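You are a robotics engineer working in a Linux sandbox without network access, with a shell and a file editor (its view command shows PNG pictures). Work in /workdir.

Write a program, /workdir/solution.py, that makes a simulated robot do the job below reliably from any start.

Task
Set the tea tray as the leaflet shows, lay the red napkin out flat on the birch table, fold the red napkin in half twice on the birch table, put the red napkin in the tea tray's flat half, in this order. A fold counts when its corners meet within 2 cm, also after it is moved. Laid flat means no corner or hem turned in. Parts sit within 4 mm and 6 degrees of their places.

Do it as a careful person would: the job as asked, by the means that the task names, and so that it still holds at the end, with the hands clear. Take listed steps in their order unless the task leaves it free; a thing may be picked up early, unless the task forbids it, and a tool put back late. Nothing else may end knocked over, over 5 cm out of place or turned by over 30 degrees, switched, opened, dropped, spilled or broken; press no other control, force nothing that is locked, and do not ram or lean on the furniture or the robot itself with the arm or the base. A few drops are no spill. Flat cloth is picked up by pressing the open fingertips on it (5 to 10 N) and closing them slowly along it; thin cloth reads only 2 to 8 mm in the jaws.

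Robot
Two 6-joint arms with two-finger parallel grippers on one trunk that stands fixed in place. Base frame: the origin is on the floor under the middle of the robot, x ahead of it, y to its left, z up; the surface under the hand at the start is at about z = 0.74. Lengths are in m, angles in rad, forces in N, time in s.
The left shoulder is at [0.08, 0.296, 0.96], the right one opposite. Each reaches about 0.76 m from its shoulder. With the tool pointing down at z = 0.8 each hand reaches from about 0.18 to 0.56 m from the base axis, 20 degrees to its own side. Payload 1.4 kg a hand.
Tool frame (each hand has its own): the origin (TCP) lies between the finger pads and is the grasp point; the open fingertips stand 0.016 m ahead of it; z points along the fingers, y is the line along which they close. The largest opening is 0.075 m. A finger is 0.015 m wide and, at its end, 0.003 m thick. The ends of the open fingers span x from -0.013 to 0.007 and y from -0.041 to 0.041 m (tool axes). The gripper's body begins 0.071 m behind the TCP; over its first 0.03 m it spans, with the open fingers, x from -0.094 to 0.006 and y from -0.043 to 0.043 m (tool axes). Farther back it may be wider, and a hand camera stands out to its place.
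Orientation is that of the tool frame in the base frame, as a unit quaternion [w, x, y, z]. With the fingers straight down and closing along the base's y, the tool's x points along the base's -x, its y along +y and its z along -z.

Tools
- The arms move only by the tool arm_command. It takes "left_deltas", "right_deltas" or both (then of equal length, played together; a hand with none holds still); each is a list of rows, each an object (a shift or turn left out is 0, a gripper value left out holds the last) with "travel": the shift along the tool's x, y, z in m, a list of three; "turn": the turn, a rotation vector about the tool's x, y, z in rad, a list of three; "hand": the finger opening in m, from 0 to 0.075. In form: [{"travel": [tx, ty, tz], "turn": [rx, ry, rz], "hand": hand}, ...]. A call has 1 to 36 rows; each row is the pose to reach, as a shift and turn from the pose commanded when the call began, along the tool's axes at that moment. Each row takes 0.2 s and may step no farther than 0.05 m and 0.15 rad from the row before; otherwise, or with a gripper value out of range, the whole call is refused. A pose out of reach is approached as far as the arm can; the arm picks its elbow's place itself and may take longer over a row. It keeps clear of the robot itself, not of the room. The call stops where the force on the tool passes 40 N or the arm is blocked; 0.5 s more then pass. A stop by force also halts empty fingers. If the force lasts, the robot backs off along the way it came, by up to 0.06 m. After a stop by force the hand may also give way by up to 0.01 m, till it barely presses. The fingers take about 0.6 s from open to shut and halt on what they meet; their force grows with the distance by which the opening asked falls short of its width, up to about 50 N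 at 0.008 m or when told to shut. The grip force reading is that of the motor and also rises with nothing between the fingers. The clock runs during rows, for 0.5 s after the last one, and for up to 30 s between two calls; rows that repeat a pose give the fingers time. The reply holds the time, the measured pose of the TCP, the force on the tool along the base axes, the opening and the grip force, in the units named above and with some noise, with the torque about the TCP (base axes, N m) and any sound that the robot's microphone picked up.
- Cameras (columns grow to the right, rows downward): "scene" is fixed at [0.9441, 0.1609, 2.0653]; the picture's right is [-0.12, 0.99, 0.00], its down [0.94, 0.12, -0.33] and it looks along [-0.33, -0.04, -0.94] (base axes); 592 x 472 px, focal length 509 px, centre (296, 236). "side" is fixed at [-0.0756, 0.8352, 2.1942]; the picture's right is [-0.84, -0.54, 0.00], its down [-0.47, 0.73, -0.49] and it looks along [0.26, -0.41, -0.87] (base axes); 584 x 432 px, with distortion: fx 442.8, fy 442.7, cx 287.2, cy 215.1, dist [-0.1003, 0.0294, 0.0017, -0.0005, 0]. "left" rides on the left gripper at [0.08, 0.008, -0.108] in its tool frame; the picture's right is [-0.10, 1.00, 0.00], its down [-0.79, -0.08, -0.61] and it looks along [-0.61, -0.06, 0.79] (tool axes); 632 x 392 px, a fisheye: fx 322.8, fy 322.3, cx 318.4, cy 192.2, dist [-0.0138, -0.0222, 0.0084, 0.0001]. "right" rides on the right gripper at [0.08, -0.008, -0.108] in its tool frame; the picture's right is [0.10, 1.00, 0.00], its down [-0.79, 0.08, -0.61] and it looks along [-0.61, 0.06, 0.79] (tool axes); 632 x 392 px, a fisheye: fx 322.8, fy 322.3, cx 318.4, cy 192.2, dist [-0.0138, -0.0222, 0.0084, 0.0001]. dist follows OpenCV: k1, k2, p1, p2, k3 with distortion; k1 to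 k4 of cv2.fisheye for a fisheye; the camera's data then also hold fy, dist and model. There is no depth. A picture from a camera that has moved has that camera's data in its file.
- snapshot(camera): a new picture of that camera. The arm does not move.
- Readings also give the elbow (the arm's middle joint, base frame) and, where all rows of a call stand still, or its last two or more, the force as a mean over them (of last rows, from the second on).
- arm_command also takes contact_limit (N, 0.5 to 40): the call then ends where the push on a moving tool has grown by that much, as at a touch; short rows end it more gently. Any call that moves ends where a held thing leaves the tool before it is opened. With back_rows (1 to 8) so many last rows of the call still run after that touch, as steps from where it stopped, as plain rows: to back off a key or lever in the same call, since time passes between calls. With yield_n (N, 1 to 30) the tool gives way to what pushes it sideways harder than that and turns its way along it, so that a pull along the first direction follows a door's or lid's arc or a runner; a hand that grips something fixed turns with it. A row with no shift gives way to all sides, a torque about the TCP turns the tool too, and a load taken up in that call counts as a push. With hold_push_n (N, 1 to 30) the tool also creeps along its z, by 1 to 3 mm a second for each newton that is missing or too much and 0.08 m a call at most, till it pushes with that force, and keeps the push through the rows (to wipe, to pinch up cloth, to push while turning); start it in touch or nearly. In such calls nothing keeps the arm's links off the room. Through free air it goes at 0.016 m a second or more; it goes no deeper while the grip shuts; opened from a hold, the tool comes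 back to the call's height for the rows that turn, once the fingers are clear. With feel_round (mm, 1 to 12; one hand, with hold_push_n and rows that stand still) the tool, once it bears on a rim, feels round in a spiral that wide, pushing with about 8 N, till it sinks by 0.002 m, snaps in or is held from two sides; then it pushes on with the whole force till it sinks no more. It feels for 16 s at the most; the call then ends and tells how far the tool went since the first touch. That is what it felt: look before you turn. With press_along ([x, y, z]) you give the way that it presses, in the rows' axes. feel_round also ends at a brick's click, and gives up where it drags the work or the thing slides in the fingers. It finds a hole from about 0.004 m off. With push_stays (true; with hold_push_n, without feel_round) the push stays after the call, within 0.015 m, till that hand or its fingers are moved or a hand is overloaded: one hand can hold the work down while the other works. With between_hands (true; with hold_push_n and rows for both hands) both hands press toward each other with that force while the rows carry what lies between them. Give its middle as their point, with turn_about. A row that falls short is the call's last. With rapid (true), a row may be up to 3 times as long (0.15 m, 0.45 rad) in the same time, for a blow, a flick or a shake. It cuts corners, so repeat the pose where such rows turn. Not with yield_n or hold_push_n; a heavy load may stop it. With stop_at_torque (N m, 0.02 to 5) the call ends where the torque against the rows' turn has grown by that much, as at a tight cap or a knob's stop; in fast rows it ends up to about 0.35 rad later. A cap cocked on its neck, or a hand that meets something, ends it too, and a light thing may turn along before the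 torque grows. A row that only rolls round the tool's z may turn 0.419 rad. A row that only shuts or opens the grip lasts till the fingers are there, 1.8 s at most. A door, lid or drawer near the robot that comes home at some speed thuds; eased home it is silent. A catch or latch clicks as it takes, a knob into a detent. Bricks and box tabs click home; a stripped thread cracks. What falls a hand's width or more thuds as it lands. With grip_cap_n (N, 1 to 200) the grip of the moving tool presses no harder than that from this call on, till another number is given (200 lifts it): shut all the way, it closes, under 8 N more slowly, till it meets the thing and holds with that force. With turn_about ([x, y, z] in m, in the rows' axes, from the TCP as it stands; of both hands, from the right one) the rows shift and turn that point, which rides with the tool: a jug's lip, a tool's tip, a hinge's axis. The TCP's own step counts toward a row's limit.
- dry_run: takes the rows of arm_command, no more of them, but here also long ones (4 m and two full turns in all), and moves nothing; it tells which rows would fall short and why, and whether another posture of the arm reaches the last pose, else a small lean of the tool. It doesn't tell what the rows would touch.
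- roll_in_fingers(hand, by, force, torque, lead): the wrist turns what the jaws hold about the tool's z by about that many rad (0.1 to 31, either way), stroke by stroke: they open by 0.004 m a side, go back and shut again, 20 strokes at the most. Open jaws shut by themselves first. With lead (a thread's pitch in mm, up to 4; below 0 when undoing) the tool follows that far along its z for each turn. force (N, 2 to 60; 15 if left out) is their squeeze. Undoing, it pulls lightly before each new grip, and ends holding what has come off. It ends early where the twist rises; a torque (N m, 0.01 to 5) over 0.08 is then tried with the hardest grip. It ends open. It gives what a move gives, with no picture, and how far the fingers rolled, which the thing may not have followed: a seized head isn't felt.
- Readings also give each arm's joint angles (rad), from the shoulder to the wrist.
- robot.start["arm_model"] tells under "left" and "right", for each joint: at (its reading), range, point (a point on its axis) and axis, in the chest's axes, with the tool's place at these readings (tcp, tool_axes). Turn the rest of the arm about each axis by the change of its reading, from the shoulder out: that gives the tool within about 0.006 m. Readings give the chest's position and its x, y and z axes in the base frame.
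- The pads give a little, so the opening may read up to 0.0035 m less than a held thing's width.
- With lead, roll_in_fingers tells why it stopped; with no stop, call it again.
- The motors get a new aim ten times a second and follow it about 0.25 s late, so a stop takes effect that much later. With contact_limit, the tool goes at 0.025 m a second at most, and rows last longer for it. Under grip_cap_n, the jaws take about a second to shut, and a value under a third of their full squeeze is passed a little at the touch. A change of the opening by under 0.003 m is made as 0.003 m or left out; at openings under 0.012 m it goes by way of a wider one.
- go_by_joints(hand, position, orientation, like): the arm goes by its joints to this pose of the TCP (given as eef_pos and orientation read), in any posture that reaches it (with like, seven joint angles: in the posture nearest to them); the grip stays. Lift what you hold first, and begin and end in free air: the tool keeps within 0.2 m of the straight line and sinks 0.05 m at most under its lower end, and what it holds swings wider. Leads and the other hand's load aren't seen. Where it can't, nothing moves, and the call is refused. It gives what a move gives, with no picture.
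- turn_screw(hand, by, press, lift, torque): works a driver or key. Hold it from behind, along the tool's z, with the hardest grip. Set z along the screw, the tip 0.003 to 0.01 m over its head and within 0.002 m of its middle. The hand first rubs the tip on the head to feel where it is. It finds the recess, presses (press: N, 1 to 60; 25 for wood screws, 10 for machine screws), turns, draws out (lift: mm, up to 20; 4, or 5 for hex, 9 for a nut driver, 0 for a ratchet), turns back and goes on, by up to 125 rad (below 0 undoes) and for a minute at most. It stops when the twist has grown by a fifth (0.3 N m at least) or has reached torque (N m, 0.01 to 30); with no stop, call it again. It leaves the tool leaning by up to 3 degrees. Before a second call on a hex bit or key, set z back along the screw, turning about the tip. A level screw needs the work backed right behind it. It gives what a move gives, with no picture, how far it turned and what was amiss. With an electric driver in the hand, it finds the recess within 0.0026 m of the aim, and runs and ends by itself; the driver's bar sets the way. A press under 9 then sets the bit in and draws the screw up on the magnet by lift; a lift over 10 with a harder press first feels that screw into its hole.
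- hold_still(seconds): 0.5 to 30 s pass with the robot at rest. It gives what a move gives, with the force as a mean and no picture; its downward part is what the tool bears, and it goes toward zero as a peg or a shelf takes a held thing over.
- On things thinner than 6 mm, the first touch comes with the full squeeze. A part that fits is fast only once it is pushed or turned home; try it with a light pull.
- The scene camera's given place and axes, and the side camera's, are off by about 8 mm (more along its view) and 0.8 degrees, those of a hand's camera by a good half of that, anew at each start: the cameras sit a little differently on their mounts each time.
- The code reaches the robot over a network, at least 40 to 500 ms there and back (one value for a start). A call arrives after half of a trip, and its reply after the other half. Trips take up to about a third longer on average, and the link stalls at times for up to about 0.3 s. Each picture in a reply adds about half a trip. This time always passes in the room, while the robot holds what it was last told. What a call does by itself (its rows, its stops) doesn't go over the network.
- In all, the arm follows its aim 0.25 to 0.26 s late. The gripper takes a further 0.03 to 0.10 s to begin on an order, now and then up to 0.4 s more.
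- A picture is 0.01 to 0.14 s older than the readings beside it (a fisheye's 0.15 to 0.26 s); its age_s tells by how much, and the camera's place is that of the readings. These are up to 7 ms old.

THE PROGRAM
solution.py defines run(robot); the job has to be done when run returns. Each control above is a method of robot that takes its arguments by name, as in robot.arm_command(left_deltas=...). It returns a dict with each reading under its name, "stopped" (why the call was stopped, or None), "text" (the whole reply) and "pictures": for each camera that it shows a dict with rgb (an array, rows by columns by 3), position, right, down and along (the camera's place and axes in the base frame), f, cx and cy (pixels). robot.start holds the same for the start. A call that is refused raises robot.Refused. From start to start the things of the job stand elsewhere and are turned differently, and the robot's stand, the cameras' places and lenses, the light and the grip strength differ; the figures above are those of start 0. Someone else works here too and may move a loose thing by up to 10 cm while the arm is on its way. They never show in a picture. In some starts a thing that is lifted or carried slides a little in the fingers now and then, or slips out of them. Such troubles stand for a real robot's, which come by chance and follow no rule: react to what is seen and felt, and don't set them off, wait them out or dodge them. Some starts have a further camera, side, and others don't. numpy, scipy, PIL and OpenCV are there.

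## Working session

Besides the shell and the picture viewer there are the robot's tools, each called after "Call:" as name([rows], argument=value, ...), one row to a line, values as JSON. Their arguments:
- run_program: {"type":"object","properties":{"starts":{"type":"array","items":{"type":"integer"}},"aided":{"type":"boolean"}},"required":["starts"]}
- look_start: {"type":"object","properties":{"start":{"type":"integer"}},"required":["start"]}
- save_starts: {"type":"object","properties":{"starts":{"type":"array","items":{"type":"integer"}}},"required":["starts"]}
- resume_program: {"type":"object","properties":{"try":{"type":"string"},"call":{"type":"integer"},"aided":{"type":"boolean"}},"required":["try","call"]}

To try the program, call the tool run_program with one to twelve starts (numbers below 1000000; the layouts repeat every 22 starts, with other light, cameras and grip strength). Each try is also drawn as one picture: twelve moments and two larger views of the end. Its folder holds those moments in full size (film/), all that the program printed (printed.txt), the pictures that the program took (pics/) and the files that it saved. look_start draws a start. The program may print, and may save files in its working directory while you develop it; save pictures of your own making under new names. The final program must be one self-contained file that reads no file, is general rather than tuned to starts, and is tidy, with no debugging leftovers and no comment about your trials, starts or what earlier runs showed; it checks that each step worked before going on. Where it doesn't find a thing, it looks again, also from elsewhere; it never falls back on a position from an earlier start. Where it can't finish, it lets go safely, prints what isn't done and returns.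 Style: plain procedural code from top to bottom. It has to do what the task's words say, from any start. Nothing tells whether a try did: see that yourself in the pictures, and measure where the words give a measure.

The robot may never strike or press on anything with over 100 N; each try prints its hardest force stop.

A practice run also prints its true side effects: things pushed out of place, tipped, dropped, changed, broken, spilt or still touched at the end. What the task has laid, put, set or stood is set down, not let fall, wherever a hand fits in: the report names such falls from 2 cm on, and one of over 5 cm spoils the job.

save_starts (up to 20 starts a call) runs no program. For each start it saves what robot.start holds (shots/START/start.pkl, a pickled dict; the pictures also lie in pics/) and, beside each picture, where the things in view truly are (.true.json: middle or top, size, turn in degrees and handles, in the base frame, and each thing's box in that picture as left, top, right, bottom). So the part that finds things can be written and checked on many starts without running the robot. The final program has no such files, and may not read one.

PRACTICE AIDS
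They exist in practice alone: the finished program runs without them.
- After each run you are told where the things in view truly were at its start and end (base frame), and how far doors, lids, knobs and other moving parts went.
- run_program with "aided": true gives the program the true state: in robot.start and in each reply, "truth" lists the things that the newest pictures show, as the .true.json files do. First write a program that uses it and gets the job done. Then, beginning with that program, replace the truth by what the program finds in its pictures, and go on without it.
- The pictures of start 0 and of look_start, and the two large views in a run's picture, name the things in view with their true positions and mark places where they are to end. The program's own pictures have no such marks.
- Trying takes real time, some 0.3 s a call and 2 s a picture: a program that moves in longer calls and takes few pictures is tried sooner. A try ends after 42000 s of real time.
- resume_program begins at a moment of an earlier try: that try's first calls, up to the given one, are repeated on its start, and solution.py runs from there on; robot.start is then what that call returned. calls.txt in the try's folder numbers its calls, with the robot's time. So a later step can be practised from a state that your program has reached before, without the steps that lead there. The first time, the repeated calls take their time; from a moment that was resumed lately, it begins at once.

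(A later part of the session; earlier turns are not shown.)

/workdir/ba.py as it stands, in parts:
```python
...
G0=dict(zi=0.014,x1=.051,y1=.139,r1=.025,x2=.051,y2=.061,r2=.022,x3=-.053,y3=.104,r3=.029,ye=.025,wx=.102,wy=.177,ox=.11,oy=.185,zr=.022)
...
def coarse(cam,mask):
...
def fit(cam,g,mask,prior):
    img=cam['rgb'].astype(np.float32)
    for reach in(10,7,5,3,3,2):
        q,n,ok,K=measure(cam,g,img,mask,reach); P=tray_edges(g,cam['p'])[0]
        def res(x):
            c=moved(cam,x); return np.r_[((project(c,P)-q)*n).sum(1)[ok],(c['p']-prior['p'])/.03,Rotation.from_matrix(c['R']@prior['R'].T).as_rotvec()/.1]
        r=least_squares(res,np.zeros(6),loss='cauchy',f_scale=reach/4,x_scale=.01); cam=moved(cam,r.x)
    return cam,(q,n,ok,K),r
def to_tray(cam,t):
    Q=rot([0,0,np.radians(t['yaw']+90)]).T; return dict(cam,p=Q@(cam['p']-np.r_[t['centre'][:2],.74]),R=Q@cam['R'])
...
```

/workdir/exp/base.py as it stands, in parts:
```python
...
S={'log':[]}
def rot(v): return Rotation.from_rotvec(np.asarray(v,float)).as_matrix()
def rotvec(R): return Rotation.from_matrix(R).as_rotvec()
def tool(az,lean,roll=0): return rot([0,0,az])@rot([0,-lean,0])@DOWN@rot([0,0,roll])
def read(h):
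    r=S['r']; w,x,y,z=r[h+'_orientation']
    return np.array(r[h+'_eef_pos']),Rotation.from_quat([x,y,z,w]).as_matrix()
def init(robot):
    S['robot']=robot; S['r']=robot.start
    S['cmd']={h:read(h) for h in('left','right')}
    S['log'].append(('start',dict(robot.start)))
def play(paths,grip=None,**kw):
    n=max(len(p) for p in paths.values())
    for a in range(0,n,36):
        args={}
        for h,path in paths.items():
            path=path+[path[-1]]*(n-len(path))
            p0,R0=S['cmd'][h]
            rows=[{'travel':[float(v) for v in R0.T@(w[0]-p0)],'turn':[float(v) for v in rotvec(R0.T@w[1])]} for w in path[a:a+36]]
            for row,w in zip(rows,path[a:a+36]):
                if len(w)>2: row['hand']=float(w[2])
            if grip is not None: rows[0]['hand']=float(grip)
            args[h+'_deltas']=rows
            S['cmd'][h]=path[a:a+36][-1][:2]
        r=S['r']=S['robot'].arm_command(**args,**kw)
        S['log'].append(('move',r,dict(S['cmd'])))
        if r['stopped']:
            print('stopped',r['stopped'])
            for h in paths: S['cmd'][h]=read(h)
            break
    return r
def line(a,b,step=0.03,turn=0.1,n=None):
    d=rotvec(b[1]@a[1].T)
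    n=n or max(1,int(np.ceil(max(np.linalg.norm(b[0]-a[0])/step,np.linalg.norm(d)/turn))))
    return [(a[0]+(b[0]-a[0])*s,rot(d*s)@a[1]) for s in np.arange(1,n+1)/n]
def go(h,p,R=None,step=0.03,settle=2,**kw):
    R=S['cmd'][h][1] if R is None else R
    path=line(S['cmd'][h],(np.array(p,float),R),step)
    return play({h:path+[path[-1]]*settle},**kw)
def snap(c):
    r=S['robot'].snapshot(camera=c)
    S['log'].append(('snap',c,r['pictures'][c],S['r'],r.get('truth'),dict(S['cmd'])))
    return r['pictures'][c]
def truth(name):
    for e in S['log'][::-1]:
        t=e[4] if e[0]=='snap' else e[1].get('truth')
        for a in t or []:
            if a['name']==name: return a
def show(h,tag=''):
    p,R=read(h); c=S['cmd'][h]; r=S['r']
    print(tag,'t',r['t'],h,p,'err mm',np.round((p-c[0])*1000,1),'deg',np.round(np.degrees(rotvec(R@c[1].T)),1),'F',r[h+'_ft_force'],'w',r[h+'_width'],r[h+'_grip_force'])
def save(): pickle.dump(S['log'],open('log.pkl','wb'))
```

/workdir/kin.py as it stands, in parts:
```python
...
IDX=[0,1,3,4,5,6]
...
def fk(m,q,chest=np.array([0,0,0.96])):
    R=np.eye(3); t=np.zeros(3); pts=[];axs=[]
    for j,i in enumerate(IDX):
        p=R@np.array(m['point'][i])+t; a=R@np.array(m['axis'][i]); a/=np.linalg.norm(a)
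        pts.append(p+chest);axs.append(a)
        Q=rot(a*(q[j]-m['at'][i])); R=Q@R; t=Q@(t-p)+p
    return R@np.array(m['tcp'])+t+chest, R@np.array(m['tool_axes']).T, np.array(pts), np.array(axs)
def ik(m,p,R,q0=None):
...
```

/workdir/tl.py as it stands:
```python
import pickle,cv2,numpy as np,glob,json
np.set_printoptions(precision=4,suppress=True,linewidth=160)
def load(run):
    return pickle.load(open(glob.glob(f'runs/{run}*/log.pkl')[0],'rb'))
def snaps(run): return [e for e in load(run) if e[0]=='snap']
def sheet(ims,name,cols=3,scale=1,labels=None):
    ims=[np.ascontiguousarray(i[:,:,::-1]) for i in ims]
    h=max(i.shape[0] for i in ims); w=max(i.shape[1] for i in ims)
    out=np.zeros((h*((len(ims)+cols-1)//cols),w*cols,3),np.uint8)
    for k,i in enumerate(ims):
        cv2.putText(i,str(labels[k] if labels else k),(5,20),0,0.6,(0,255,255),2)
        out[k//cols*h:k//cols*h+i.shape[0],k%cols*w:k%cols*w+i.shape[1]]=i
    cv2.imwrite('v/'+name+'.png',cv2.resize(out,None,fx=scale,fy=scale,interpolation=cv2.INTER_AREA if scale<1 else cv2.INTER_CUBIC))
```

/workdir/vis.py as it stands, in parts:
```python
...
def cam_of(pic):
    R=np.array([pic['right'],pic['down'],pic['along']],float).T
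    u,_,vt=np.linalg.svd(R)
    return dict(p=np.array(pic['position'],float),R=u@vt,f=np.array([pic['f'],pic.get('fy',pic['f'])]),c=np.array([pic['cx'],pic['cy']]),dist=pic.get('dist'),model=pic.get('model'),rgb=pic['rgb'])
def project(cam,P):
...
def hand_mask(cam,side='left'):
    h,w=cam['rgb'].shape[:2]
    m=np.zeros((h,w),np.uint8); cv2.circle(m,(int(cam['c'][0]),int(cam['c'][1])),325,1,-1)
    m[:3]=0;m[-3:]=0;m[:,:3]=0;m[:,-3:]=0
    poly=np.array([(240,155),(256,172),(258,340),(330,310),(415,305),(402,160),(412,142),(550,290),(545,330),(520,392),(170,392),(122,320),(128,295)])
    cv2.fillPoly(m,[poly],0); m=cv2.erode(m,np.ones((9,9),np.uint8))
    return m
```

```bash
cd /workdir
python3 - <<'E'
s=open('exp/base.py').read()
s=s.replace("""        if r['stopped']:
            print('stopped',r['stopped'])""","""        if r['stopped'] or 'out of reach' in r['text']:
            say('stopped',r['stopped'],[l for l in r['text'].split('\\n') if 'reach' in l])""")
s=s.replace("    print(tag,","    say(tag,")
s+='''def say(*a): print(*a,file=open('dbg.txt','a'))
'''
k=open('kin.py').read()
s+=k[k.index('IDX='):k.index('def rot(')]+k[k.index('def fk('):k.index('DOWN=')].replace('Rot.','Rotation.')
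s+='''def ok(h,p,R):
    m=S['robot'].start['arm_model'][h]
    q,e=ik(m,np.array(p,float),R,np.array([0,0.5,1.5,0.5,1.57,0]))
    return e<1e-3 and all(m['range'][i][0]+0.04<q[j]<m['range'][i][1]-0.04 for j,i in enumerate(IDX)) and q[2]>0.45
'''
open('exp/base.py','w').write(s)
E
cat > exp/e2.py <<'E'
def run(robot):
    init(robot)
    D=np.radians
    tr=np.array(truth('wooden tea tray')['centre'])
    x,y=tr[:2]
    go('right',[0.3,-0.25,1.0])
    go('left',[0.40,0.16,0.93],tool(0,0))
    for i in range(6): show('left'); S['r']=robot.hold_still(seconds=1)
    go('right',[0.36,-0.10,0.93],tool(D(80),D(50))); show('right'); snap('right')
    go('right',[0.30,-0.08,0.90],tool(D(70),D(50))); show('right'); snap('right')
    go('left',[0.40,0.16,0.93],tool(D(-70),0)); snap('right')
    play({'left':[S['cmd']['left']]*5},grip=0.0); snap('right'); snap('left')
    play({'left':[S['cmd']['left']]*5},grip=0.04); snap('left')
    play({'left':[S['cmd']['left']]*5},grip=0.075)
    go('right',[0.3,-0.25,1.0],tool(0,0))
    rng=np.random.default_rng(1); k=0
    while k<45:
        az=D(rng.uniform(-50,50)); lean=D(rng.uniform(-20,40)); R=tool(az,lean)@rot([rng.normal()*0.15,0,0])
        look=R@np.array([-0.45,0,0.89]); d=rng.uniform(0.15,0.38)
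        p=np.array([x,y+0.08,0.75])+np.r_[rng.normal(size=2)*0.04,0]-look*d-R@np.array([0.08,0,-0.108])
        if p[2]<0.86 or p[0]<0.3 or p[0]>x+0.02 or not ok('left',p,R): continue
        if not all(ok('left',*w) for w in line(S['cmd']['left'],(p,R))): continue
        go('left',p,R,settle=3); show('left',k); snap('left'); k+=1
    go('left',[0.40,0.3,0.93],tool(0,0))
    for d in (0.001,0.001,0.001,0.001,-0.001,-0.001,-0.001,-0.001,-0.001,-0.001):
        go('left',S['cmd']['left'][0]+d,settle=2); show('left',d)
    save()
E
cat exp/base.py exp/e2.py > solution.py
```

```text
(no output)
```

Call:
run_program(starts=[3,13], aided=true)

```text
start 3: the program ran to its end; ended at 231 s after 122 calls; force stops 0; side effects: none; picture: runs/005_start3/film.png
truly, at the start (base frame, m): wooden tea tray middle [0.51, 0.28, 0.751], turned -90.0 degrees; tea cup middle [0.337, 0.496, 0.784], turned 13.0 degrees; mint tea tin middle [0.315, 0.234, 0.778], turned -90.0 degrees; sugar pot middle [0.315, 0.154, 0.77], turned -90.0 degrees; tea infuser middle [0.315, 0.41, 0.775], turned -90.0 degrees; cup lid middle [0.35, 0.333, 0.763], turned 3.0 degrees; sugar pot lid middle [0.315, 0.077, 0.757], turned -90.0 degrees; red napkin middle [0.444, -0.316, 0.758], its own corners [[0.508, -0.225, 0.765], [0.483, -0.339, 0.741], [0.423, -0.467, 0.741], [0.383, -0.219, 0.741]], 35% lying open; birch table top [0.63, 0.12, 0.74], turned -90.0 degrees; tea tray's flat half top [0.51, 0.204, 0.745], turned -90.0 degrees; drying board middle [0.315, 0.29, 0.744], turned -90.0 degrees
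truly, at the end (base frame, m): wooden tea tray middle [0.51, 0.28, 0.751], turned -90.0 degrees; tea cup middle [0.337, 0.496, 0.784], turned 12.0 degrees; mint tea tin middle [0.31, 0.264, 0.778], turned -92.0 degrees; sugar pot middle [0.315, 0.154, 0.77], turned -90.0 degrees; tea infuser middle [0.315, 0.41, 0.775], turned -90.0 degrees; cup lid middle [0.35, 0.333, 0.763], turned 3.0 degrees; sugar pot lid middle [0.315, 0.077, 0.757], turned -90.0 degrees; red napkin middle [0.444, -0.316, 0.758], its own corners [[0.508, -0.225, 0.765], [0.483, -0.339, 0.741], [0.423, -0.467, 0.741], [0.383, -0.219, 0.741]], 35% lying open; birch table top [0.63, 0.12, 0.74], turned -90.0 degrees; tea tray's flat half top [0.51, 0.204, 0.745], turned -90.0 degrees; drying board middle [0.315, 0.29, 0.744], turned -90.0 degrees; moisture meter middle [0.25, -0.667, 0.91], turned 90.0 degrees; tea tray leaflet middle [0.761, 0.164, 0.873], turned -91.0 degrees

start 13: the program ran to its end; ended at 201 s after 122 calls; force stops 0; side effects: none; picture: runs/005_start13/film.png
truly, at the start (base frame, m): wooden tea tray middle [0.569, 0.284, 0.751], turned -89.0 degrees; tea cup middle [0.348, 0.529, 0.784], turned -12.0 degrees; mint tea tin middle [0.327, 0.224, 0.778], turned -50.0 degrees; sugar pot middle [0.365, 0.154, 0.77], turned -90.0 degrees; tea infuser middle [0.397, 0.416, 0.775], turned -113.0 degrees; cup lid middle [0.375, 0.31, 0.763], turned 5.0 degrees; sugar pot lid middle [0.365, 0.077, 0.757], turned -90.0 degrees; red napkin middle [0.477, -0.283, 0.757], its own corners [[0.556, -0.195, 0.752], [0.523, -0.302, 0.741], [0.476, -0.438, 0.761], [0.38, -0.205, 0.741]], 37% lying open; birch table top [0.68, 0.12, 0.74], turned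 -90.0 degrees; tea tray's flat half top [0.569, 0.208, 0.745], turned -89.0 degrees; drying board middle [0.365, 0.29, 0.744], turned -90.0 degrees
truly, at the end (base frame, m): wooden tea tray middle [0.569, 0.284, 0.751], turned -89.0 degrees; tea cup middle [0.348, 0.529, 0.784], turned -12.0 degrees; mint tea tin middle [0.327, 0.224, 0.778], turned -50.0 degrees; sugar pot middle [0.365, 0.154, 0.77], turned -90.0 degrees; tea infuser middle [0.397, 0.416, 0.775], turned -113.0 degrees; cup lid middle [0.375, 0.31, 0.763], turned 5.0 degrees; sugar pot lid middle [0.365, 0.077, 0.757], turned -90.0 degrees; red napkin middle [0.477, -0.283, 0.757], its own corners [[0.556, -0.195, 0.752], [0.523, -0.302, 0.741], [0.476, -0.438, 0.761], [0.38, -0.205, 0.741]], 37% lying open; birch table top [0.68, 0.12, 0.74], turned -90.0 degrees; tea tray's flat half top [0.569, 0.208, 0.745], turned -89.0 degrees; drying board middle [0.365, 0.29, 0.744], turned -90.0 degrees; moisture meter middle [0.3, -0.667, 0.91], turned 90.0 degrees; tea tray leaflet middle [0.799, 0.179, 0.873], turned -92.0 degrees
```

```bash
cd /workdir; grep -n stopped runs/005*/dbg.txt; head -8 runs/005_start3/dbg.txt; tail -10 runs/005_start3/dbg.txt;  python3 -c "
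from tl import *; from vis import *
s=snaps('005_start13')
ims=[]
for e in s[:4]:
    c=cam_of(e[2]); r=e[3]; w,x,y,z=r['left_orientation']; R=Rotation.from_quat([x,y,z,w]).as_matrix(); p=np.array(r['left_eef_pos'])
    if len(ims)<2:
        Z,X=np.meshgrid(np.arange(-.3,.03,.0005),np.arange(.2,-.16,-.0005),indexing='ij')
        P=p+np.stack([X,0*X,Z],-1)@R.T; uv=project(c,P).astype(np.float32); im=cv2.remap(c['rgb'],uv[...,0],uv[...,1],cv2.INTER_CUBIC)
        for a in range(0,720,100): im[a::1000,::4]=(0,255,0); im[::4,a]=(0,255,0)
        cv2.circle(im,(400,600),3,(255,0,0),-1); cv2.circle(im,(240,384),3,(255,0,0),-1)
        ims.append(im)
    else: ims.append(c['rgb'][::-1,::-1])
sheet(ims+[s[4][2]['rgb'],s[5][2]['rgb']],'a',2)
im=cv2.imread('v/a.png'); cv2.imwrite('v/a.png',np.vstack([im[:660],im[660:660+392],im[1320:1320+392]]))
"
```

```text
 t 4.5 left [0.399  0.1605 0.9305] err mm [-1.   0.5  0.5] deg [ 0.2  0.2 -0.7] F [-7.9, 2.9, -1.7] w 0.075 0.0
 t 6.5 left [0.3993 0.1603 0.9305] err mm [-0.7  0.3  0.5] deg [ 0.2  0.2 -0.6] F [-7.4, 3.3, -2.3] w 0.075 0.0
 t 8.4 left [0.3994 0.1603 0.9305] err mm [-0.6  0.3  0.5] deg [ 0.2  0.1 -0.6] F [-7.6, 2.3, -0.5] w 0.075 0.0
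 t 10.4 left [0.3995 0.1602 0.9305] err mm [-0.5  0.2  0.5] deg [ 0.2  0.1 -0.6] F [-4.7, 2.5, -1.3] w 0.075 0.1
 t 12.3 left [0.3995 0.1602 0.9305] err mm [-0.5  0.2  0.5] deg [ 0.2  0.1 -0.6] F [-4.1, 2.9, -1.3] w 0.075 0.1
 t 14.3 left [0.3999 0.1601 0.9306] err mm [-0.1  0.1  0.6] deg [ 0.2  0.1 -0.6] F [-4.1, 2.1, -0.3] w 0.075 0.0
 t 20.8 right [ 0.3595 -0.1031  0.9282] err mm [-0.5 -3.1 -1.8] deg [-0.6  0.7 -0.7] F [2.8, 0.4, 1.6] w 0.075 0.0
 t 23.3 right [ 0.2979 -0.0814  0.898 ] err mm [-2.1 -1.4 -2. ] deg [-0.   0.5  0.8] F [3.5, 1.6, 1.5] w 0.075 0.1
0.001 t 217.1 left [0.3992 0.2991 0.9301] err mm [-1.8 -1.9 -0.9] deg [-0.5  0.5  0.3] F [8.0, 0.1, 0.7] w 0.075 0.1
0.001 t 218.6 left [0.4005 0.2997 0.9311] err mm [-1.5 -2.3 -0.9] deg [-0.5  0.2  0.5] F [-2.9, -1.0, -3.9] w 0.075 0.0
0.001 t 220.1 left [0.4032 0.3007 0.9331] err mm [ 0.2 -2.3  0.1] deg [-0.5 -0.3  0.5] F [-6.8, -1.1, -3.0] w 0.075 0.1
0.001 t 221.6 left [0.405  0.3019 0.9333] err mm [ 1.  -2.1 -0.7] deg [-0.3 -0.5  0.5] F [-8.2, -0.4, -1.9] w 0.075 0.1
-0.001 t 223.2 left [0.4031 0.3018 0.9324] err mm [ 0.1 -1.2 -0.6] deg [-0.3 -0.2  0.3] F [4.3, 0.0, 1.8] w 0.075 0.1
-0.001 t 224.7 left [0.4024 0.3004 0.9316] err mm [ 0.4 -1.6 -0.4] deg [-0.5 -0.   0.2] F [4.1, -0.6, 2.5] w 0.075 0.2
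-0.001 t 226.3 left [0.3993 0.3003 0.9296] err mm [-1.7 -0.7 -1.4] deg [-0.5  0.6  0.2] F [6.3, 0.7, 0.3] w 0.075 0.1
-0.001 t 227.8 left [0.3977 0.2992 0.9289] err mm [-2.3 -0.8 -1.1] deg [-0.3  0.6  0. ] F [8.3, 0.5, 1.2] w 0.075 0.0
-0.001 t 229.3 left [0.3965 0.298  0.9275] err mm [-2.5 -1.  -1.5] deg [-0.3  0.6 -0.2] F [7.8, 0.4, 0.3] w 0.075 0.1
-0.001 t 230.9 left [0.3956 0.2977 0.9268] err mm [-2.4 -0.3 -1.2] deg [-0.3  0.7 -0.3] F [7.5, 0.9, 1.8] w 0.075 0.0
```

View /workdir/v/a.png

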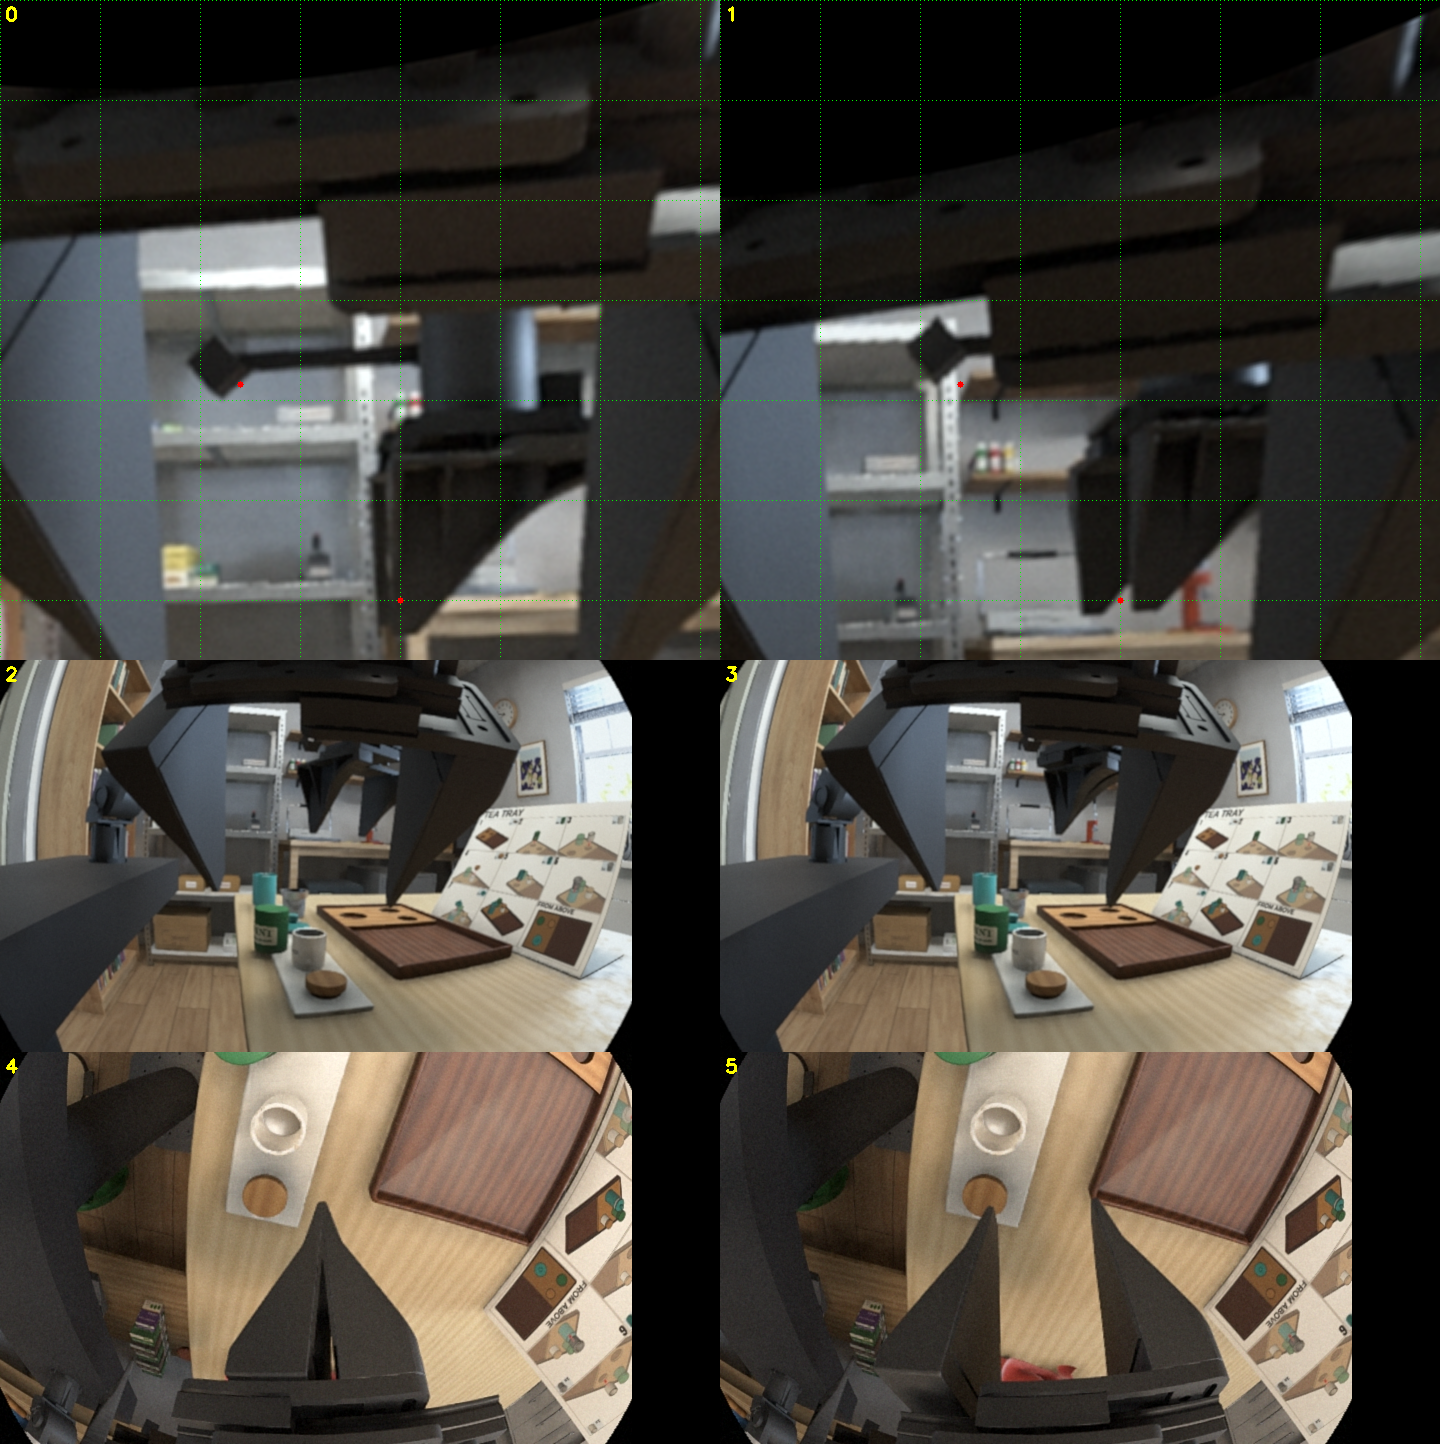

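```bash
cd /workdir; python3 -c "
from tl import *
last=None
for e in snaps('005_start3'):
    t=[a['centre'] for a in e[4] if a['name']=='mint tea tin']
    if t and t!=last: print(e[3]['t'],t,e[3]['left_eef_pos'],e[3]['left_orientation'],prev if last else ''); last=t
    prev=(e[3]['left_eef_pos'],e[3]['left_orientation'])
"
cat > ba4.py <<'E'
from ba import *
g=dict(G0,zi=.014,x1=.0508,y1=.1398,r1=.0247,x2=.0508,y2=.0606,r2=.0218,x3=-.0529,y3=.1042,r3=.029,ye=.0254,wx=.103,wy=.179)
out=[]
for run in('005_start3','005_start13'):
    L=load(run); t=[a for a in L[0][1]['truth'] if a['name']=='wooden tea tray'][0]
    for k,e in enumerate(snaps(run)[6:]):
        c0=to_tray(cam_of(e[2]),t); mask=hand_mask(c0)
        c,sc=coarse(c0,mask); c,m,r=fit(c,g,mask,c0)
        inl=(abs(r.fun[:-6])<.7).sum(); H=r.jac.T@r.jac
        out.append((run,k,c0,c,H,inl,e[3],t,m[2].sum()))
pickle.dump(out,open('v/ba4.pkl','wb'))
E
python3 ba4.py
cat > ba5.py <<'E'
from ba import *
import kin
out=pickle.load(open('v/ba4.pkl','rb'))
def skew(v): return np.array([[0,-v[2],v[1]],[v[2],0,-v[0]],[-v[1],v[0],0]])
for run in('005_start3','005_start13'):
    m=load(run)[0][1]['arm_model']['left']
    D=[o for o in out if o[0]==run and o[5]>150 and o[5]>0.75*o[8]]
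    rows=[]
    for o in D:
        t=o[7]; Q=rot([0,0,np.radians(t['yaw']+90)]); T=np.r_[t['centre'][:2],.74]
        cp,cR=Q@o[2]['p']+T,Q@o[2]['R']; tp,tR=Q@o[3]['p']+T,Q@o[3]['R']
        e=np.r_[tp-cp,Rotation.from_matrix(tR@cR.T).as_rotvec()]
        q=np.array(o[6]['left_joint angles'])[kin.IDX]; p,R,pts,ax=kin.fk(m,q)
        J=np.vstack([np.cross(ax,cp-pts).T,ax.T])
        mount=np.block([[R,0*R],[0*R,R]]); base=np.block([[np.eye(3),-skew(cp-[.5,.3,.74])],[np.zeros((3,3)),np.eye(3)]])
        mass=[(pts[1]+pts[2])/2,(pts[2]+pts[3])/2,pts[4],p+R@[-.04,0,-.1]]; mm=[1.2,1.0,.5,.8]; frm=[2,3,4,6]
        tau=np.array([sum(np.cross(c-pts[j],[0,0,-9.8*w])@ax[j] for c,w,f in zip(mass,mm,frm) if j<f) for j in range(6)])
        F=np.r_[o[6]['left_ft_force'],o[6]['left_moment']]; Jt=np.vstack([np.cross(ax,p-pts).T,ax.T]); fr=Jt.T@F
        links=np.vstack([np.array([(pts[j+1]-pts[j])/np.linalg.norm(pts[j+1]-pts[j]) for j in range(5)]).T,np.zeros((3,5))])
        lrot=np.hstack([np.vstack([np.cross(np.eye(3)*0+B.T,cp-pts[j]).T,B]) for j,B in ((j,np.array([np.cross(ax[j],pts[j+1]-pts[j])/np.linalg.norm(np.cross(ax[j],pts[j+1]-pts[j])),(pts[j+1]-pts[j])/np.linalg.norm(pts[j+1]-pts[j]),ax[j]]).T) for j in (1,2,3))])
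        blocks=dict(off=(J,.05),mount=(mount,np.r_[[.004]*3,[.01]*3]),bigmount=(mount,np.r_[[.02]*3,[.05]*3]),base=(base,np.r_[[.002]*3,[.002]*2,.01]),bigbase=(base,np.r_[[.02]*3,[.05]*3]),sag=(J*tau,.02),gain=(J*(q-[0,.4,1.6,.7,1.57,0]),.05),play=(J*np.tanh(tau/.05),.02),fric=(J*np.sign(fr),.01),links=(links,.01),lrot=(lrot,.02))
        if np.linalg.norm(e[:3])<.03: rows.append((e,blocks,q,e[:3]+np.cross(e[3:],p-cp)))
    print(run,len(rows),'tcp err mean',np.mean([r[3] for r in rows],0)*1e3,'sd',np.std([r[3] for r in rows],0)*1e3)
    W=np.r_[[1e3]*3,[250]*3]
    for names in (['off','mount','base'],['off','mount','base','sag'],['off','mount','base','gain'],['off','mount','base','play'],['off','mount','base','fric'],['off','bigmount','base'],['off','mount','bigbase'],['off','bigmount','bigbase'],['off','mount','base','links'],['off','mount','base','lrot'],['off','mount','base','sag','gain'],['off','bigmount','bigbase','sag','gain','fric','play']):
        A=[np.hstack([r[1][n][0]*r[1][n][1] for n in names])*W[:,None] for r in rows]; b=[r[0]*W for r in rows]
        def solve(ix):
            AA=np.vstack([A[i] for i in ix]); return np.linalg.solve(AA.T@AA+np.eye(AA.shape[1]),AA.T@np.concatenate([b[i] for i in ix]))
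        cv=np.array([(b[i]-A[i]@solve([j for j in range(len(A)) if j!=i]))/W for i in range(len(A))])
        print(names,np.round(np.median(abs(cv[:,:3]),0)*1.5e3,1),np.round(np.degrees(np.median(abs(cv[:,3:]),0))*1.5,2))
    print(np.round(solve(range(len(A))).reshape(-1,6),2))
E
python3 ba5.py
```

```text
20.8 [[0.315, 0.234, 0.778]] [0.4, 0.16, 0.9305] [-0.001, 0.005, 1.0, 0.002] 
190.2 [[0.31, 0.264, 0.778]] [0.3515, 0.2215, 0.8615] [0.321, -0.315, 0.89, 0.07] ([0.3565, 0.3614, 0.862], [0.21, -0.105, 0.972, 0.005])
005_start3 35 tcp err mean [-4.3126 -1.2734  1.6823] sd [0.9636 4.5532 3.0048]
['off', 'mount', 'base'] [0.6 0.7 1.4] [0.12 0.23 0.15]
['off', 'mount', 'base', 'sag'] [0.8 0.7 1.3] [0.09 0.3  0.15]
['off', 'mount', 'base', 'gain'] [0.8 0.6 1.5] [0.1  0.25 0.19]
['off', 'mount', 'base', 'play'] [0.6 0.7 1.4] [0.11 0.23 0.15]
['off', 'mount', 'base', 'fric'] [0.7 0.7 1.5] [0.13 0.24 0.17]
['off', 'bigmount', 'base'] [0.7 0.7 1.4] [0.12 0.23 0.15]
['off', 'mount', 'bigbase'] [0.6 0.8 1.3] [0.17 0.19 0.17]
['off', 'bigmount', 'bigbase'] [0.6 0.8 1.3] [0.17 0.19 0.17]
['off', 'mount', 'base', 'links'] [0.7 0.7 1.5] [0.13 0.21 0.15]
['off', 'mount', 'base', 'lrot'] [0.6 0.7 1.3] [0.13 0.18 0.15]
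['off', 'mount', 'base', 'sag', 'gain'] [0.8 0.6 1.4] [0.1  0.26 0.2 ]
['off', 'bigmount', 'bigbase', 'sag', 'gain', 'fric', 'play'] [0.8 0.9 1.2] [0.17 0.24 0.2 ]
[[ 0.17  0.05 -0.4  -1.5   0.4  -0.58]
 [ 0.07  0.01  0.    0.05  0.11  0.56]
 [-0.72 -0.13  0.86 -0.01 -0.58 -0.02]
 [ 0.    0.27  0.18 -0.02  0.7  -0.01]
 [-0.02 -0.47  0.16  0.08 -0.01  0.03]
 [ 0.02 -0.1  -0.01  0.    0.06  0.01]
 [ 0.    0.02 -0.16 -0.    0.1  -0.16]]
005_start13 16 tcp err mean [ 5.8882 -0.2967 -6.2257] sd [2.0487 5.1981 2.5368]
['off', 'mount', 'base'] [0.9 0.8 1.6] [0.27 0.24 0.25]
['off', 'mount', 'base', 'sag'] [0.8 0.7 1.9] [0.27 0.27 0.26]
['off', 'mount', 'base', 'gain'] [0.8 0.7 1.8] [0.24 0.25 0.25]
['off', 'mount', 'base', 'play'] [0.9 0.8 1.6] [0.27 0.24 0.27]
['off', 'mount', 'base', 'fric'] [1.2 0.8 1.9] [0.17 0.27 0.28]
['off', 'bigmount', 'base'] [0.9 0.7 1.6] [0.28 0.24 0.25]
['off', 'mount', 'bigbase'] [1.  0.7 1.9] [0.22 0.24 0.26]
['off', 'bigmount', 'bigbase'] [0.9 0.8 2. ] [0.22 0.23 0.26]
['off', 'mount', 'base', 'links'] [1.  0.9 1.9] [0.26 0.21 0.25]
['off', 'mount', 'base', 'lrot'] [0.9 0.5 1.6] [0.25 0.24 0.23]
['off', 'mount', 'base', 'sag', 'gain'] [0.7 0.7 1.8] [0.26 0.3  0.24]
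['off', 'bigmount', 'bigbase', 'sag', 'gain', 'fric', 'play'] [0.6 1.  1.5] [0.22 0.2  0.28]
[[ 0.02  0.61 -0.14  0.02  0.12  0.05]
 [-0.34 -0.12  0.54 -0.01 -0.09  0.  ]
 [ 0.3  -0.07  0.84 -0.14 -0.59  0.06]
 [ 0.    0.01  0.04  0.69  0.21  0.07]
 [ 0.1   0.28  0.25  0.22 -0.29  0.13]
 [ 0.11  0.19  0.   -0.17  0.13  0.17]
 [ 0.    0.24 -0.06  0.01  0.09  1.36]]
```

```bash
cd /workdir
cat > exp/e3.py <<'E'
def touch(h,p,R,lim=5):
    go(h,[p[0],p[1],0.79],R); show(h,'above')
    go(h,[p[0],p[1],0.74],R,step=0.005,settle=0,contact_limit=lim); show(h,'touch')
def pinch(h,w0,push=7,n=12):
    c=S['cmd'][h]
    r=play({h:[c+(w0,)]*3+[c+(w0*(1-(i+1)/n),) for i in range(n)]+[c+(0,)]*3},hold_push_n=push); show(h,'pinch')
    say([l for l in r['text'].split('\n') if not l.startswith(('left','right','chest'))])
    S['cmd'][h]=read(h)
def run(robot):
    init(robot)
    D=np.radians
    t=truth('red napkin'); c=np.array(t['centre']); oc=np.array(t['own_corners'])
    go('right',c+[-0.12,0,0.19],tool(0,D(-20))); snap('right')
    go('right',oc[2]+[-0.03,0,0.10],tool(0,D(0))); snap('right')
    go('right',oc[3]+[-0.03,0,0.10],tool(0,D(0))); snap('right')
    d=c-oc[3]; d[2]=0; d/=np.linalg.norm(d); p=oc[3]+d*0.025
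    play({'right':[S['cmd']['right']]*3},grip=0.03)
    R=tool(D(30),0)
    touch('right',p,R); snap('right')
    pinch('right',0.03); snap('right')
    go('right',[p[0],p[1],0.80],R); show('right'); snap('right'); say(truth('red napkin'))
    go('left',[0.36,0.2,0.97],tool(D(-80),D(50)))
    go('right',[0.42,-0.2,0.95],tool(D(20),D(20))); snap('left')
    go('right',[0.45,-0.2,1.19],tool(D(20),D(70))); show('right'); snap('left'); say(truth('red napkin'))
    S['r']=robot.hold_still(seconds=2); snap('left'); snap('scene'); say(truth('red napkin'))
    go('right',[0.52,-0.38,1.15],tool(D(0),D(60)))
    go('right',[0.45,-0.25,0.95],tool(D(10),D(20)));snap('left')
    go('right',[0.34,-0.03,0.77],tool(D(40),D(0)));snap('left')
    play({'right':[S['cmd']['right']]*5},grip=0.04)
    go('right',[0.34,-0.03,0.9]); go('right',[0.25,-0.2,0.95],tool(0,D(-10))); snap('right'); snap('scene'); say(truth('red napkin'))
    save()
E
cat exp/base.py exp/e3.py > solution.py
```

```text
(no output)
```

Call:
run_program(starts=[3], aided=true)

```text
start 3: the program ran to its end; ended at 74 s after 32 calls; force stops 0; side effects: none; picture: runs/006_start3/film.png
truly, at the start (base frame, m): wooden tea tray middle [0.51, 0.28, 0.751], turned -90.0 degrees; tea cup middle [0.337, 0.496, 0.784], turned 13.0 degrees; mint tea tin middle [0.315, 0.234, 0.778], turned -90.0 degrees; sugar pot middle [0.315, 0.154, 0.77], turned -90.0 degrees; tea infuser middle [0.315, 0.41, 0.775], turned -90.0 degrees; cup lid middle [0.35, 0.333, 0.763], turned 3.0 degrees; sugar pot lid middle [0.315, 0.077, 0.757], turned -90.0 degrees; red napkin middle [0.444, -0.316, 0.758], its own corners [[0.508, -0.225, 0.765], [0.483, -0.339, 0.741], [0.423, -0.467, 0.741], [0.383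, -0.219, 0.741]], 35% lying open; birch table top [0.63, 0.12, 0.74], turned -90.0 degrees; tea tray's flat half top [0.51, 0.204, 0.745], turned -90.0 degrees; drying board middle [0.315, 0.29, 0.744], turned -90.0 degrees
truly, at the end (base frame, m): wooden tea tray middle [0.51, 0.28, 0.751], turned -90.0 degrees; tea cup middle [0.337, 0.496, 0.784], turned 13.0 degrees; mint tea tin middle [0.315, 0.234, 0.778], turned -90.0 degrees; sugar pot middle [0.315, 0.154, 0.77], turned -90.0 degrees; tea infuser middle [0.315, 0.41, 0.775], turned -90.0 degrees; cup lid middle [0.35, 0.333, 0.763], turned 3.0 degrees; sugar pot lid middle [0.315, 0.077, 0.757], turned -90.0 degrees; red napkin middle [0.444, -0.315, 0.757], its own corners [[0.51, -0.225, 0.765], [0.483, -0.339, 0.741], [0.422, -0.467, 0.741], [0.387, -0.219, 0.741]], 36% lying open; birch table top [0.63, 0.12, 0.74], turned -90.0 degrees; tea tray's flat half top [0.51, 0.204, 0.745], turned -90.0 degrees; drying board middle [0.315, 0.29, 0.744], turned -90.0 degrees; moisture meter middle [0.25, -0.667, 0.91], turned 90.0 degrees; tea tray leaflet middle [0.761, 0.164, 0.873], turned -91.0 degrees
```

```bash
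cd /workdir; cut -c1-260 runs/006*/dbg.txt | grep -v "^{"; python3 -c "
from tl import *
s=snaps('006')
sheet([e[2]['rgb'] for e in s[:6]],'a',3,0.85)"
```

```text
above t 15.5 right [ 0.3942 -0.2388  0.7919] err mm [-2.1  1.4  1.9] deg [-0.   0.1 -0.5] F [-6.7, -0.7, 0.7] w 0.0303 0.0
stopped stopped in row 10 (right hand): the force on the tool changed by as much as was asked; the commanded pose now lies on the row's line, as far along as the tool got []
touch t 18.5 right [ 0.3949 -0.2397  0.7572] err mm [0. 0. 0.] deg [0. 0. 0.] F [-4.0, -0.4, 1.6] w 0.0303 0.0
pinch t 34.1 right [ 0.395  -0.2407  0.756 ] err mm [ 0.1 -1.  -1.2] deg [-0.3 -0.1  0.4] F [0.1, 0.1, 10.6] w 0.0018 0.1
['t: 34.1']
 t 36.9 right [ 0.3969 -0.2406  0.7936] err mm [ 0.6 -0.4 -6.4] deg [ 0.1 -0.6 -0.2] F [0.5, -0.3, -3.7] w 0.0 43.3
 t 48.8 right [ 0.4451 -0.2035  1.1813] err mm [-4.9 -3.5 -8.7] deg [-0.4  0.3  0.2] F [0.3, 1.4, -1.9] w 0.0 43.6
```

View /workdir/v/a.png

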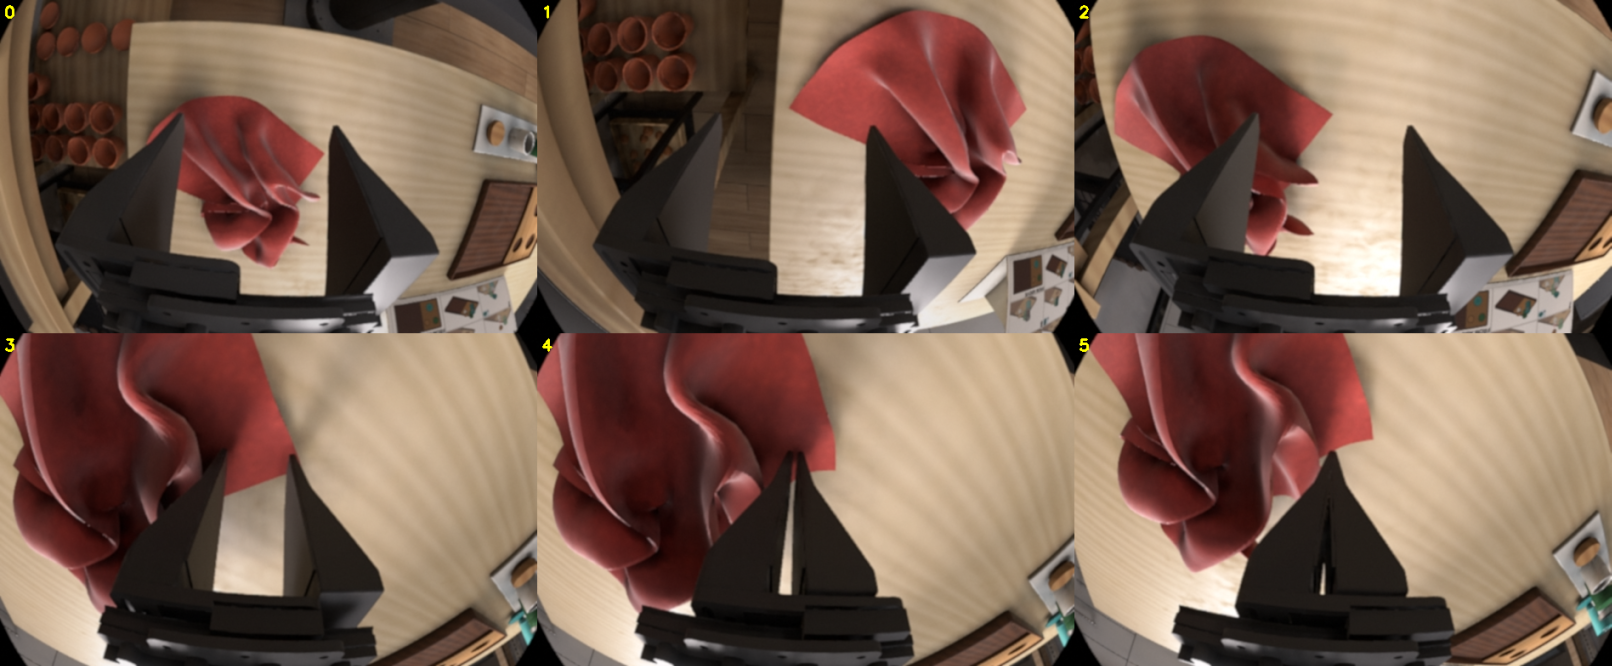

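```bash
cd /workdir; cat > exp/e4.py <<'E'
import os
def touch(h,p,R,lim=5):
    go(h,[p[0],p[1],0.775],R)
    go(h,[p[0],p[1],0.74],R,step=0.005,settle=0,contact_limit=lim); show(h,'touch')
def pinch(h,w0,push=7,n=6):
    c=S['cmd'][h]
    r=play({h:[c+(w0,)]*4+[c+(w0*(1-(i+1)/n),) for i in range(n)]+[c+(0,)]*2},hold_push_n=push); show(h,'pinch')
    S['cmd'][h]=read(h)
def run(robot):
    init(robot)
    D=np.radians
    k=int(os.getcwd().split('start')[-1])//22
    W=[0.075,0.055,0.04][k]
    for ci,push,n,dist,along in [(2,7,6,0.06,1),(2,7,6,0.05,0),(3,7,6,0.04,0),(2,12,6,0.04,0),(2,7,1,0.05,1)]:
        t=truth('red napkin'); c=np.array(t['centre']); oc=np.array(t['own_corners'])
        d=c-oc[ci]; d[2]=0; d/=np.linalg.norm(d); p=oc[ci]+d*dist
        az=np.arctan2(d[1],d[0])+(np.pi/2 if along else 0); az=(az+np.pi/2)%np.pi-np.pi/2
        R=tool(az,0)
        say('TRIAL',W,ci,push,n,dist,along)
        go('right',[p[0],p[1],0.83],R,grip=W)
        touch('right',p,R); snap('right')
        pinch('right',W,push,n); snap('right')
        play({'right':[S['cmd']['right']]*2},grip=0.0)
        go('right',[p[0],p[1],0.81],R); show('right'); snap('right'); say(truth('red napkin')['own_corners'][ci])
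        go('right',[p[0],p[1],0.765],R); play({'right':[S['cmd']['right']]*2},grip=W)
        go('right',[p[0],p[1],0.83],R); snap('right')
    save()
E
cat exp/base.py exp/e4.py > solution.py
```

```text
(no output)
```

Call:
run_program(starts=[3,25,47], aided=true)

```text
start 3: the program ran to its end; ended at 140 s after 65 calls; force stops 0; side effects: none; picture: runs/007_start3/film.png
truly, at the start (base frame, m): wooden tea tray middle [0.51, 0.28, 0.751], turned -90.0 degrees; tea cup middle [0.337, 0.496, 0.784], turned 13.0 degrees; mint tea tin middle [0.315, 0.234, 0.778], turned -90.0 degrees; sugar pot middle [0.315, 0.154, 0.77], turned -90.0 degrees; tea infuser middle [0.315, 0.41, 0.775], turned -90.0 degrees; cup lid middle [0.35, 0.333, 0.763], turned 3.0 degrees; sugar pot lid middle [0.315, 0.077, 0.757], turned -90.0 degrees; red napkin middle [0.444, -0.316, 0.758], its own corners [[0.508, -0.225, 0.765], [0.483, -0.339, 0.741], [0.423, -0.467, 0.741], [0.383, -0.219, 0.741]], 35% lying open; birch table top [0.63, 0.12, 0.74], turned -90.0 degrees; tea tray's flat half top [0.51, 0.204, 0.745], turned -90.0 degrees; drying board middle [0.315, 0.29, 0.744], turned -90.0 degrees
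truly, at the end (base frame, m): wooden tea tray middle [0.51, 0.28, 0.751], turned -90.0 degrees; tea cup middle [0.337, 0.496, 0.784], turned 13.0 degrees; mint tea tin middle [0.315, 0.234, 0.778], turned -90.0 degrees; sugar pot middle [0.315, 0.154, 0.77], turned -90.0 degrees; tea infuser middle [0.315, 0.41, 0.775], turned -90.0 degrees; cup lid middle [0.35, 0.333, 0.763], turned 3.0 degrees; sugar pot lid middle [0.315, 0.077, 0.757], turned -90.0 degrees; red napkin middle [0.444, -0.322, 0.755], its own corners [[0.498, -0.212, 0.762], [0.491, -0.345, 0.741], [0.449, -0.477, 0.741], [0.359, -0.252, 0.747]], 37% lying open; birch table top [0.63, 0.12, 0.74], turned -90.0 degrees; tea tray's flat half top [0.51, 0.204, 0.745], turned -90.0 degrees; drying board middle [0.315, 0.29, 0.744], turned -90.0 degrees; moisture meter middle [0.25, -0.667, 0.91], turned 90.0 degrees; seedling tray middle [0.52, -0.71, 0.934], turned 90.0 degrees

start 25: the program ran to its end; ended at 92 s after 65 calls; force stops 0; side effects: none; picture: runs/007_start25/film.png
truly, at the start (base frame, m): wooden tea tray middle [0.51, 0.28, 0.751], turned -90.0 degrees; tea cup middle [0.337, 0.496, 0.784], turned 13.0 degrees; mint tea tin middle [0.315, 0.234, 0.778], turned -90.0 degrees; sugar pot middle [0.315, 0.154, 0.77], turned -90.0 degrees; tea infuser middle [0.315, 0.41, 0.775], turned -90.0 degrees; cup lid middle [0.35, 0.333, 0.763], turned 3.0 degrees; sugar pot lid middle [0.315, 0.077, 0.757], turned -90.0 degrees; red napkin middle [0.444, -0.316, 0.758], its own corners [[0.508, -0.225, 0.765], [0.483, -0.339, 0.741], [0.423, -0.467, 0.741], [0.384, -0.219, 0.741]], 35% lying open; birch table top [0.63, 0.12, 0.74], turned -90.0 degrees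; tea tray's flat half top [0.51, 0.204, 0.745], turned -90.0 degrees; drying board middle [0.315, 0.29, 0.744], turned -90.0 degrees
truly, at the end (base frame, m): wooden tea tray middle [0.51, 0.28, 0.751], turned -90.0 degrees; tea cup middle [0.337, 0.496, 0.784], turned 13.0 degrees; mint tea tin middle [0.315, 0.234, 0.778], turned -90.0 degrees; sugar pot middle [0.315, 0.154, 0.77], turned -90.0 degrees; tea infuser middle [0.315, 0.41, 0.775], turned -90.0 degrees; cup lid middle [0.35, 0.333, 0.763], turned 3.0 degrees; sugar pot lid middle [0.315, 0.077, 0.757], turned -90.0 degrees; red napkin middle [0.456, -0.331, 0.756], its own corners [[0.514, -0.216, 0.766], [0.498, -0.349, 0.741], [0.498, -0.477, 0.743], [0.347, -0.288, 0.741]], 34% lying open; birch table top [0.63, 0.12, 0.74], turned -90.0 degrees; tea tray's flat half top [0.51, 0.204, 0.745], turned -90.0 degrees; moisture meter middle [0.25, -0.667, 0.91], turned 90.0 degrees; seedling tray middle [0.52, -0.71, 0.934], turned 90.0 degrees; drying board middle [0.315, 0.29, 0.744], turned -90.0 degrees

start 47: the program ran to its end; ended at 103 s after 65 calls; force stops 0; side effects: none; picture: runs/007_start47/film.png
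truly, at the start (base frame, m): wooden tea tray middle [0.51, 0.28, 0.751], turned -90.0 degrees; tea cup middle [0.337, 0.496, 0.784], turned 13.0 degrees; mint tea tin middle [0.315, 0.234, 0.778], turned -90.0 degrees; sugar pot middle [0.315, 0.154, 0.77], turned -90.0 degrees; tea infuser middle [0.315, 0.41, 0.775], turned -90.0 degrees; cup lid middle [0.35, 0.333, 0.763], turned 3.0 degrees; sugar pot lid middle [0.315, 0.077, 0.757], turned -90.0 degrees; red napkin middle [0.444, -0.316, 0.758], its own corners [[0.508, -0.225, 0.765], [0.483, -0.339, 0.741], [0.423, -0.467, 0.741], [0.383, -0.219, 0.741]], 35% lying open; birch table top [0.63, 0.12, 0.74], turned -90.0 degrees; tea tray's flat half top [0.51, 0.204, 0.745], turned -90.0 degrees; drying board middle [0.315, 0.29, 0.744], turned -90.0 degrees
truly, at the end (base frame, m): wooden tea tray middle [0.51, 0.28, 0.751], turned -90.0 degrees; tea cup middle [0.337, 0.496, 0.784], turned 13.0 degrees; mint tea tin middle [0.315, 0.234, 0.778], turned -90.0 degrees; sugar pot middle [0.315, 0.154, 0.77], turned -90.0 degrees; tea infuser middle [0.315, 0.41, 0.775], turned -90.0 degrees; cup lid middle [0.35, 0.333, 0.763], turned 3.0 degrees; sugar pot lid middle [0.315, 0.077, 0.757], turned -90.0 degrees; red napkin middle [0.446, -0.322, 0.755], its own corners [[0.515, -0.221, 0.766], [0.487, -0.343, 0.741], [0.439, -0.479, 0.741], [0.362, -0.239, 0.741]], 34% lying open; birch table top [0.63, 0.12, 0.74], turned -90.0 degrees; tea tray's flat half top [0.51, 0.204, 0.745], turned -90.0 degrees; moisture meter middle [0.25, -0.667, 0.91], turned 90.0 degrees; seedling tray middle [0.52, -0.71, 0.934], turned 90.0 degrees; drying board middle [0.315, 0.29, 0.744], turned -90.0 degrees
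```

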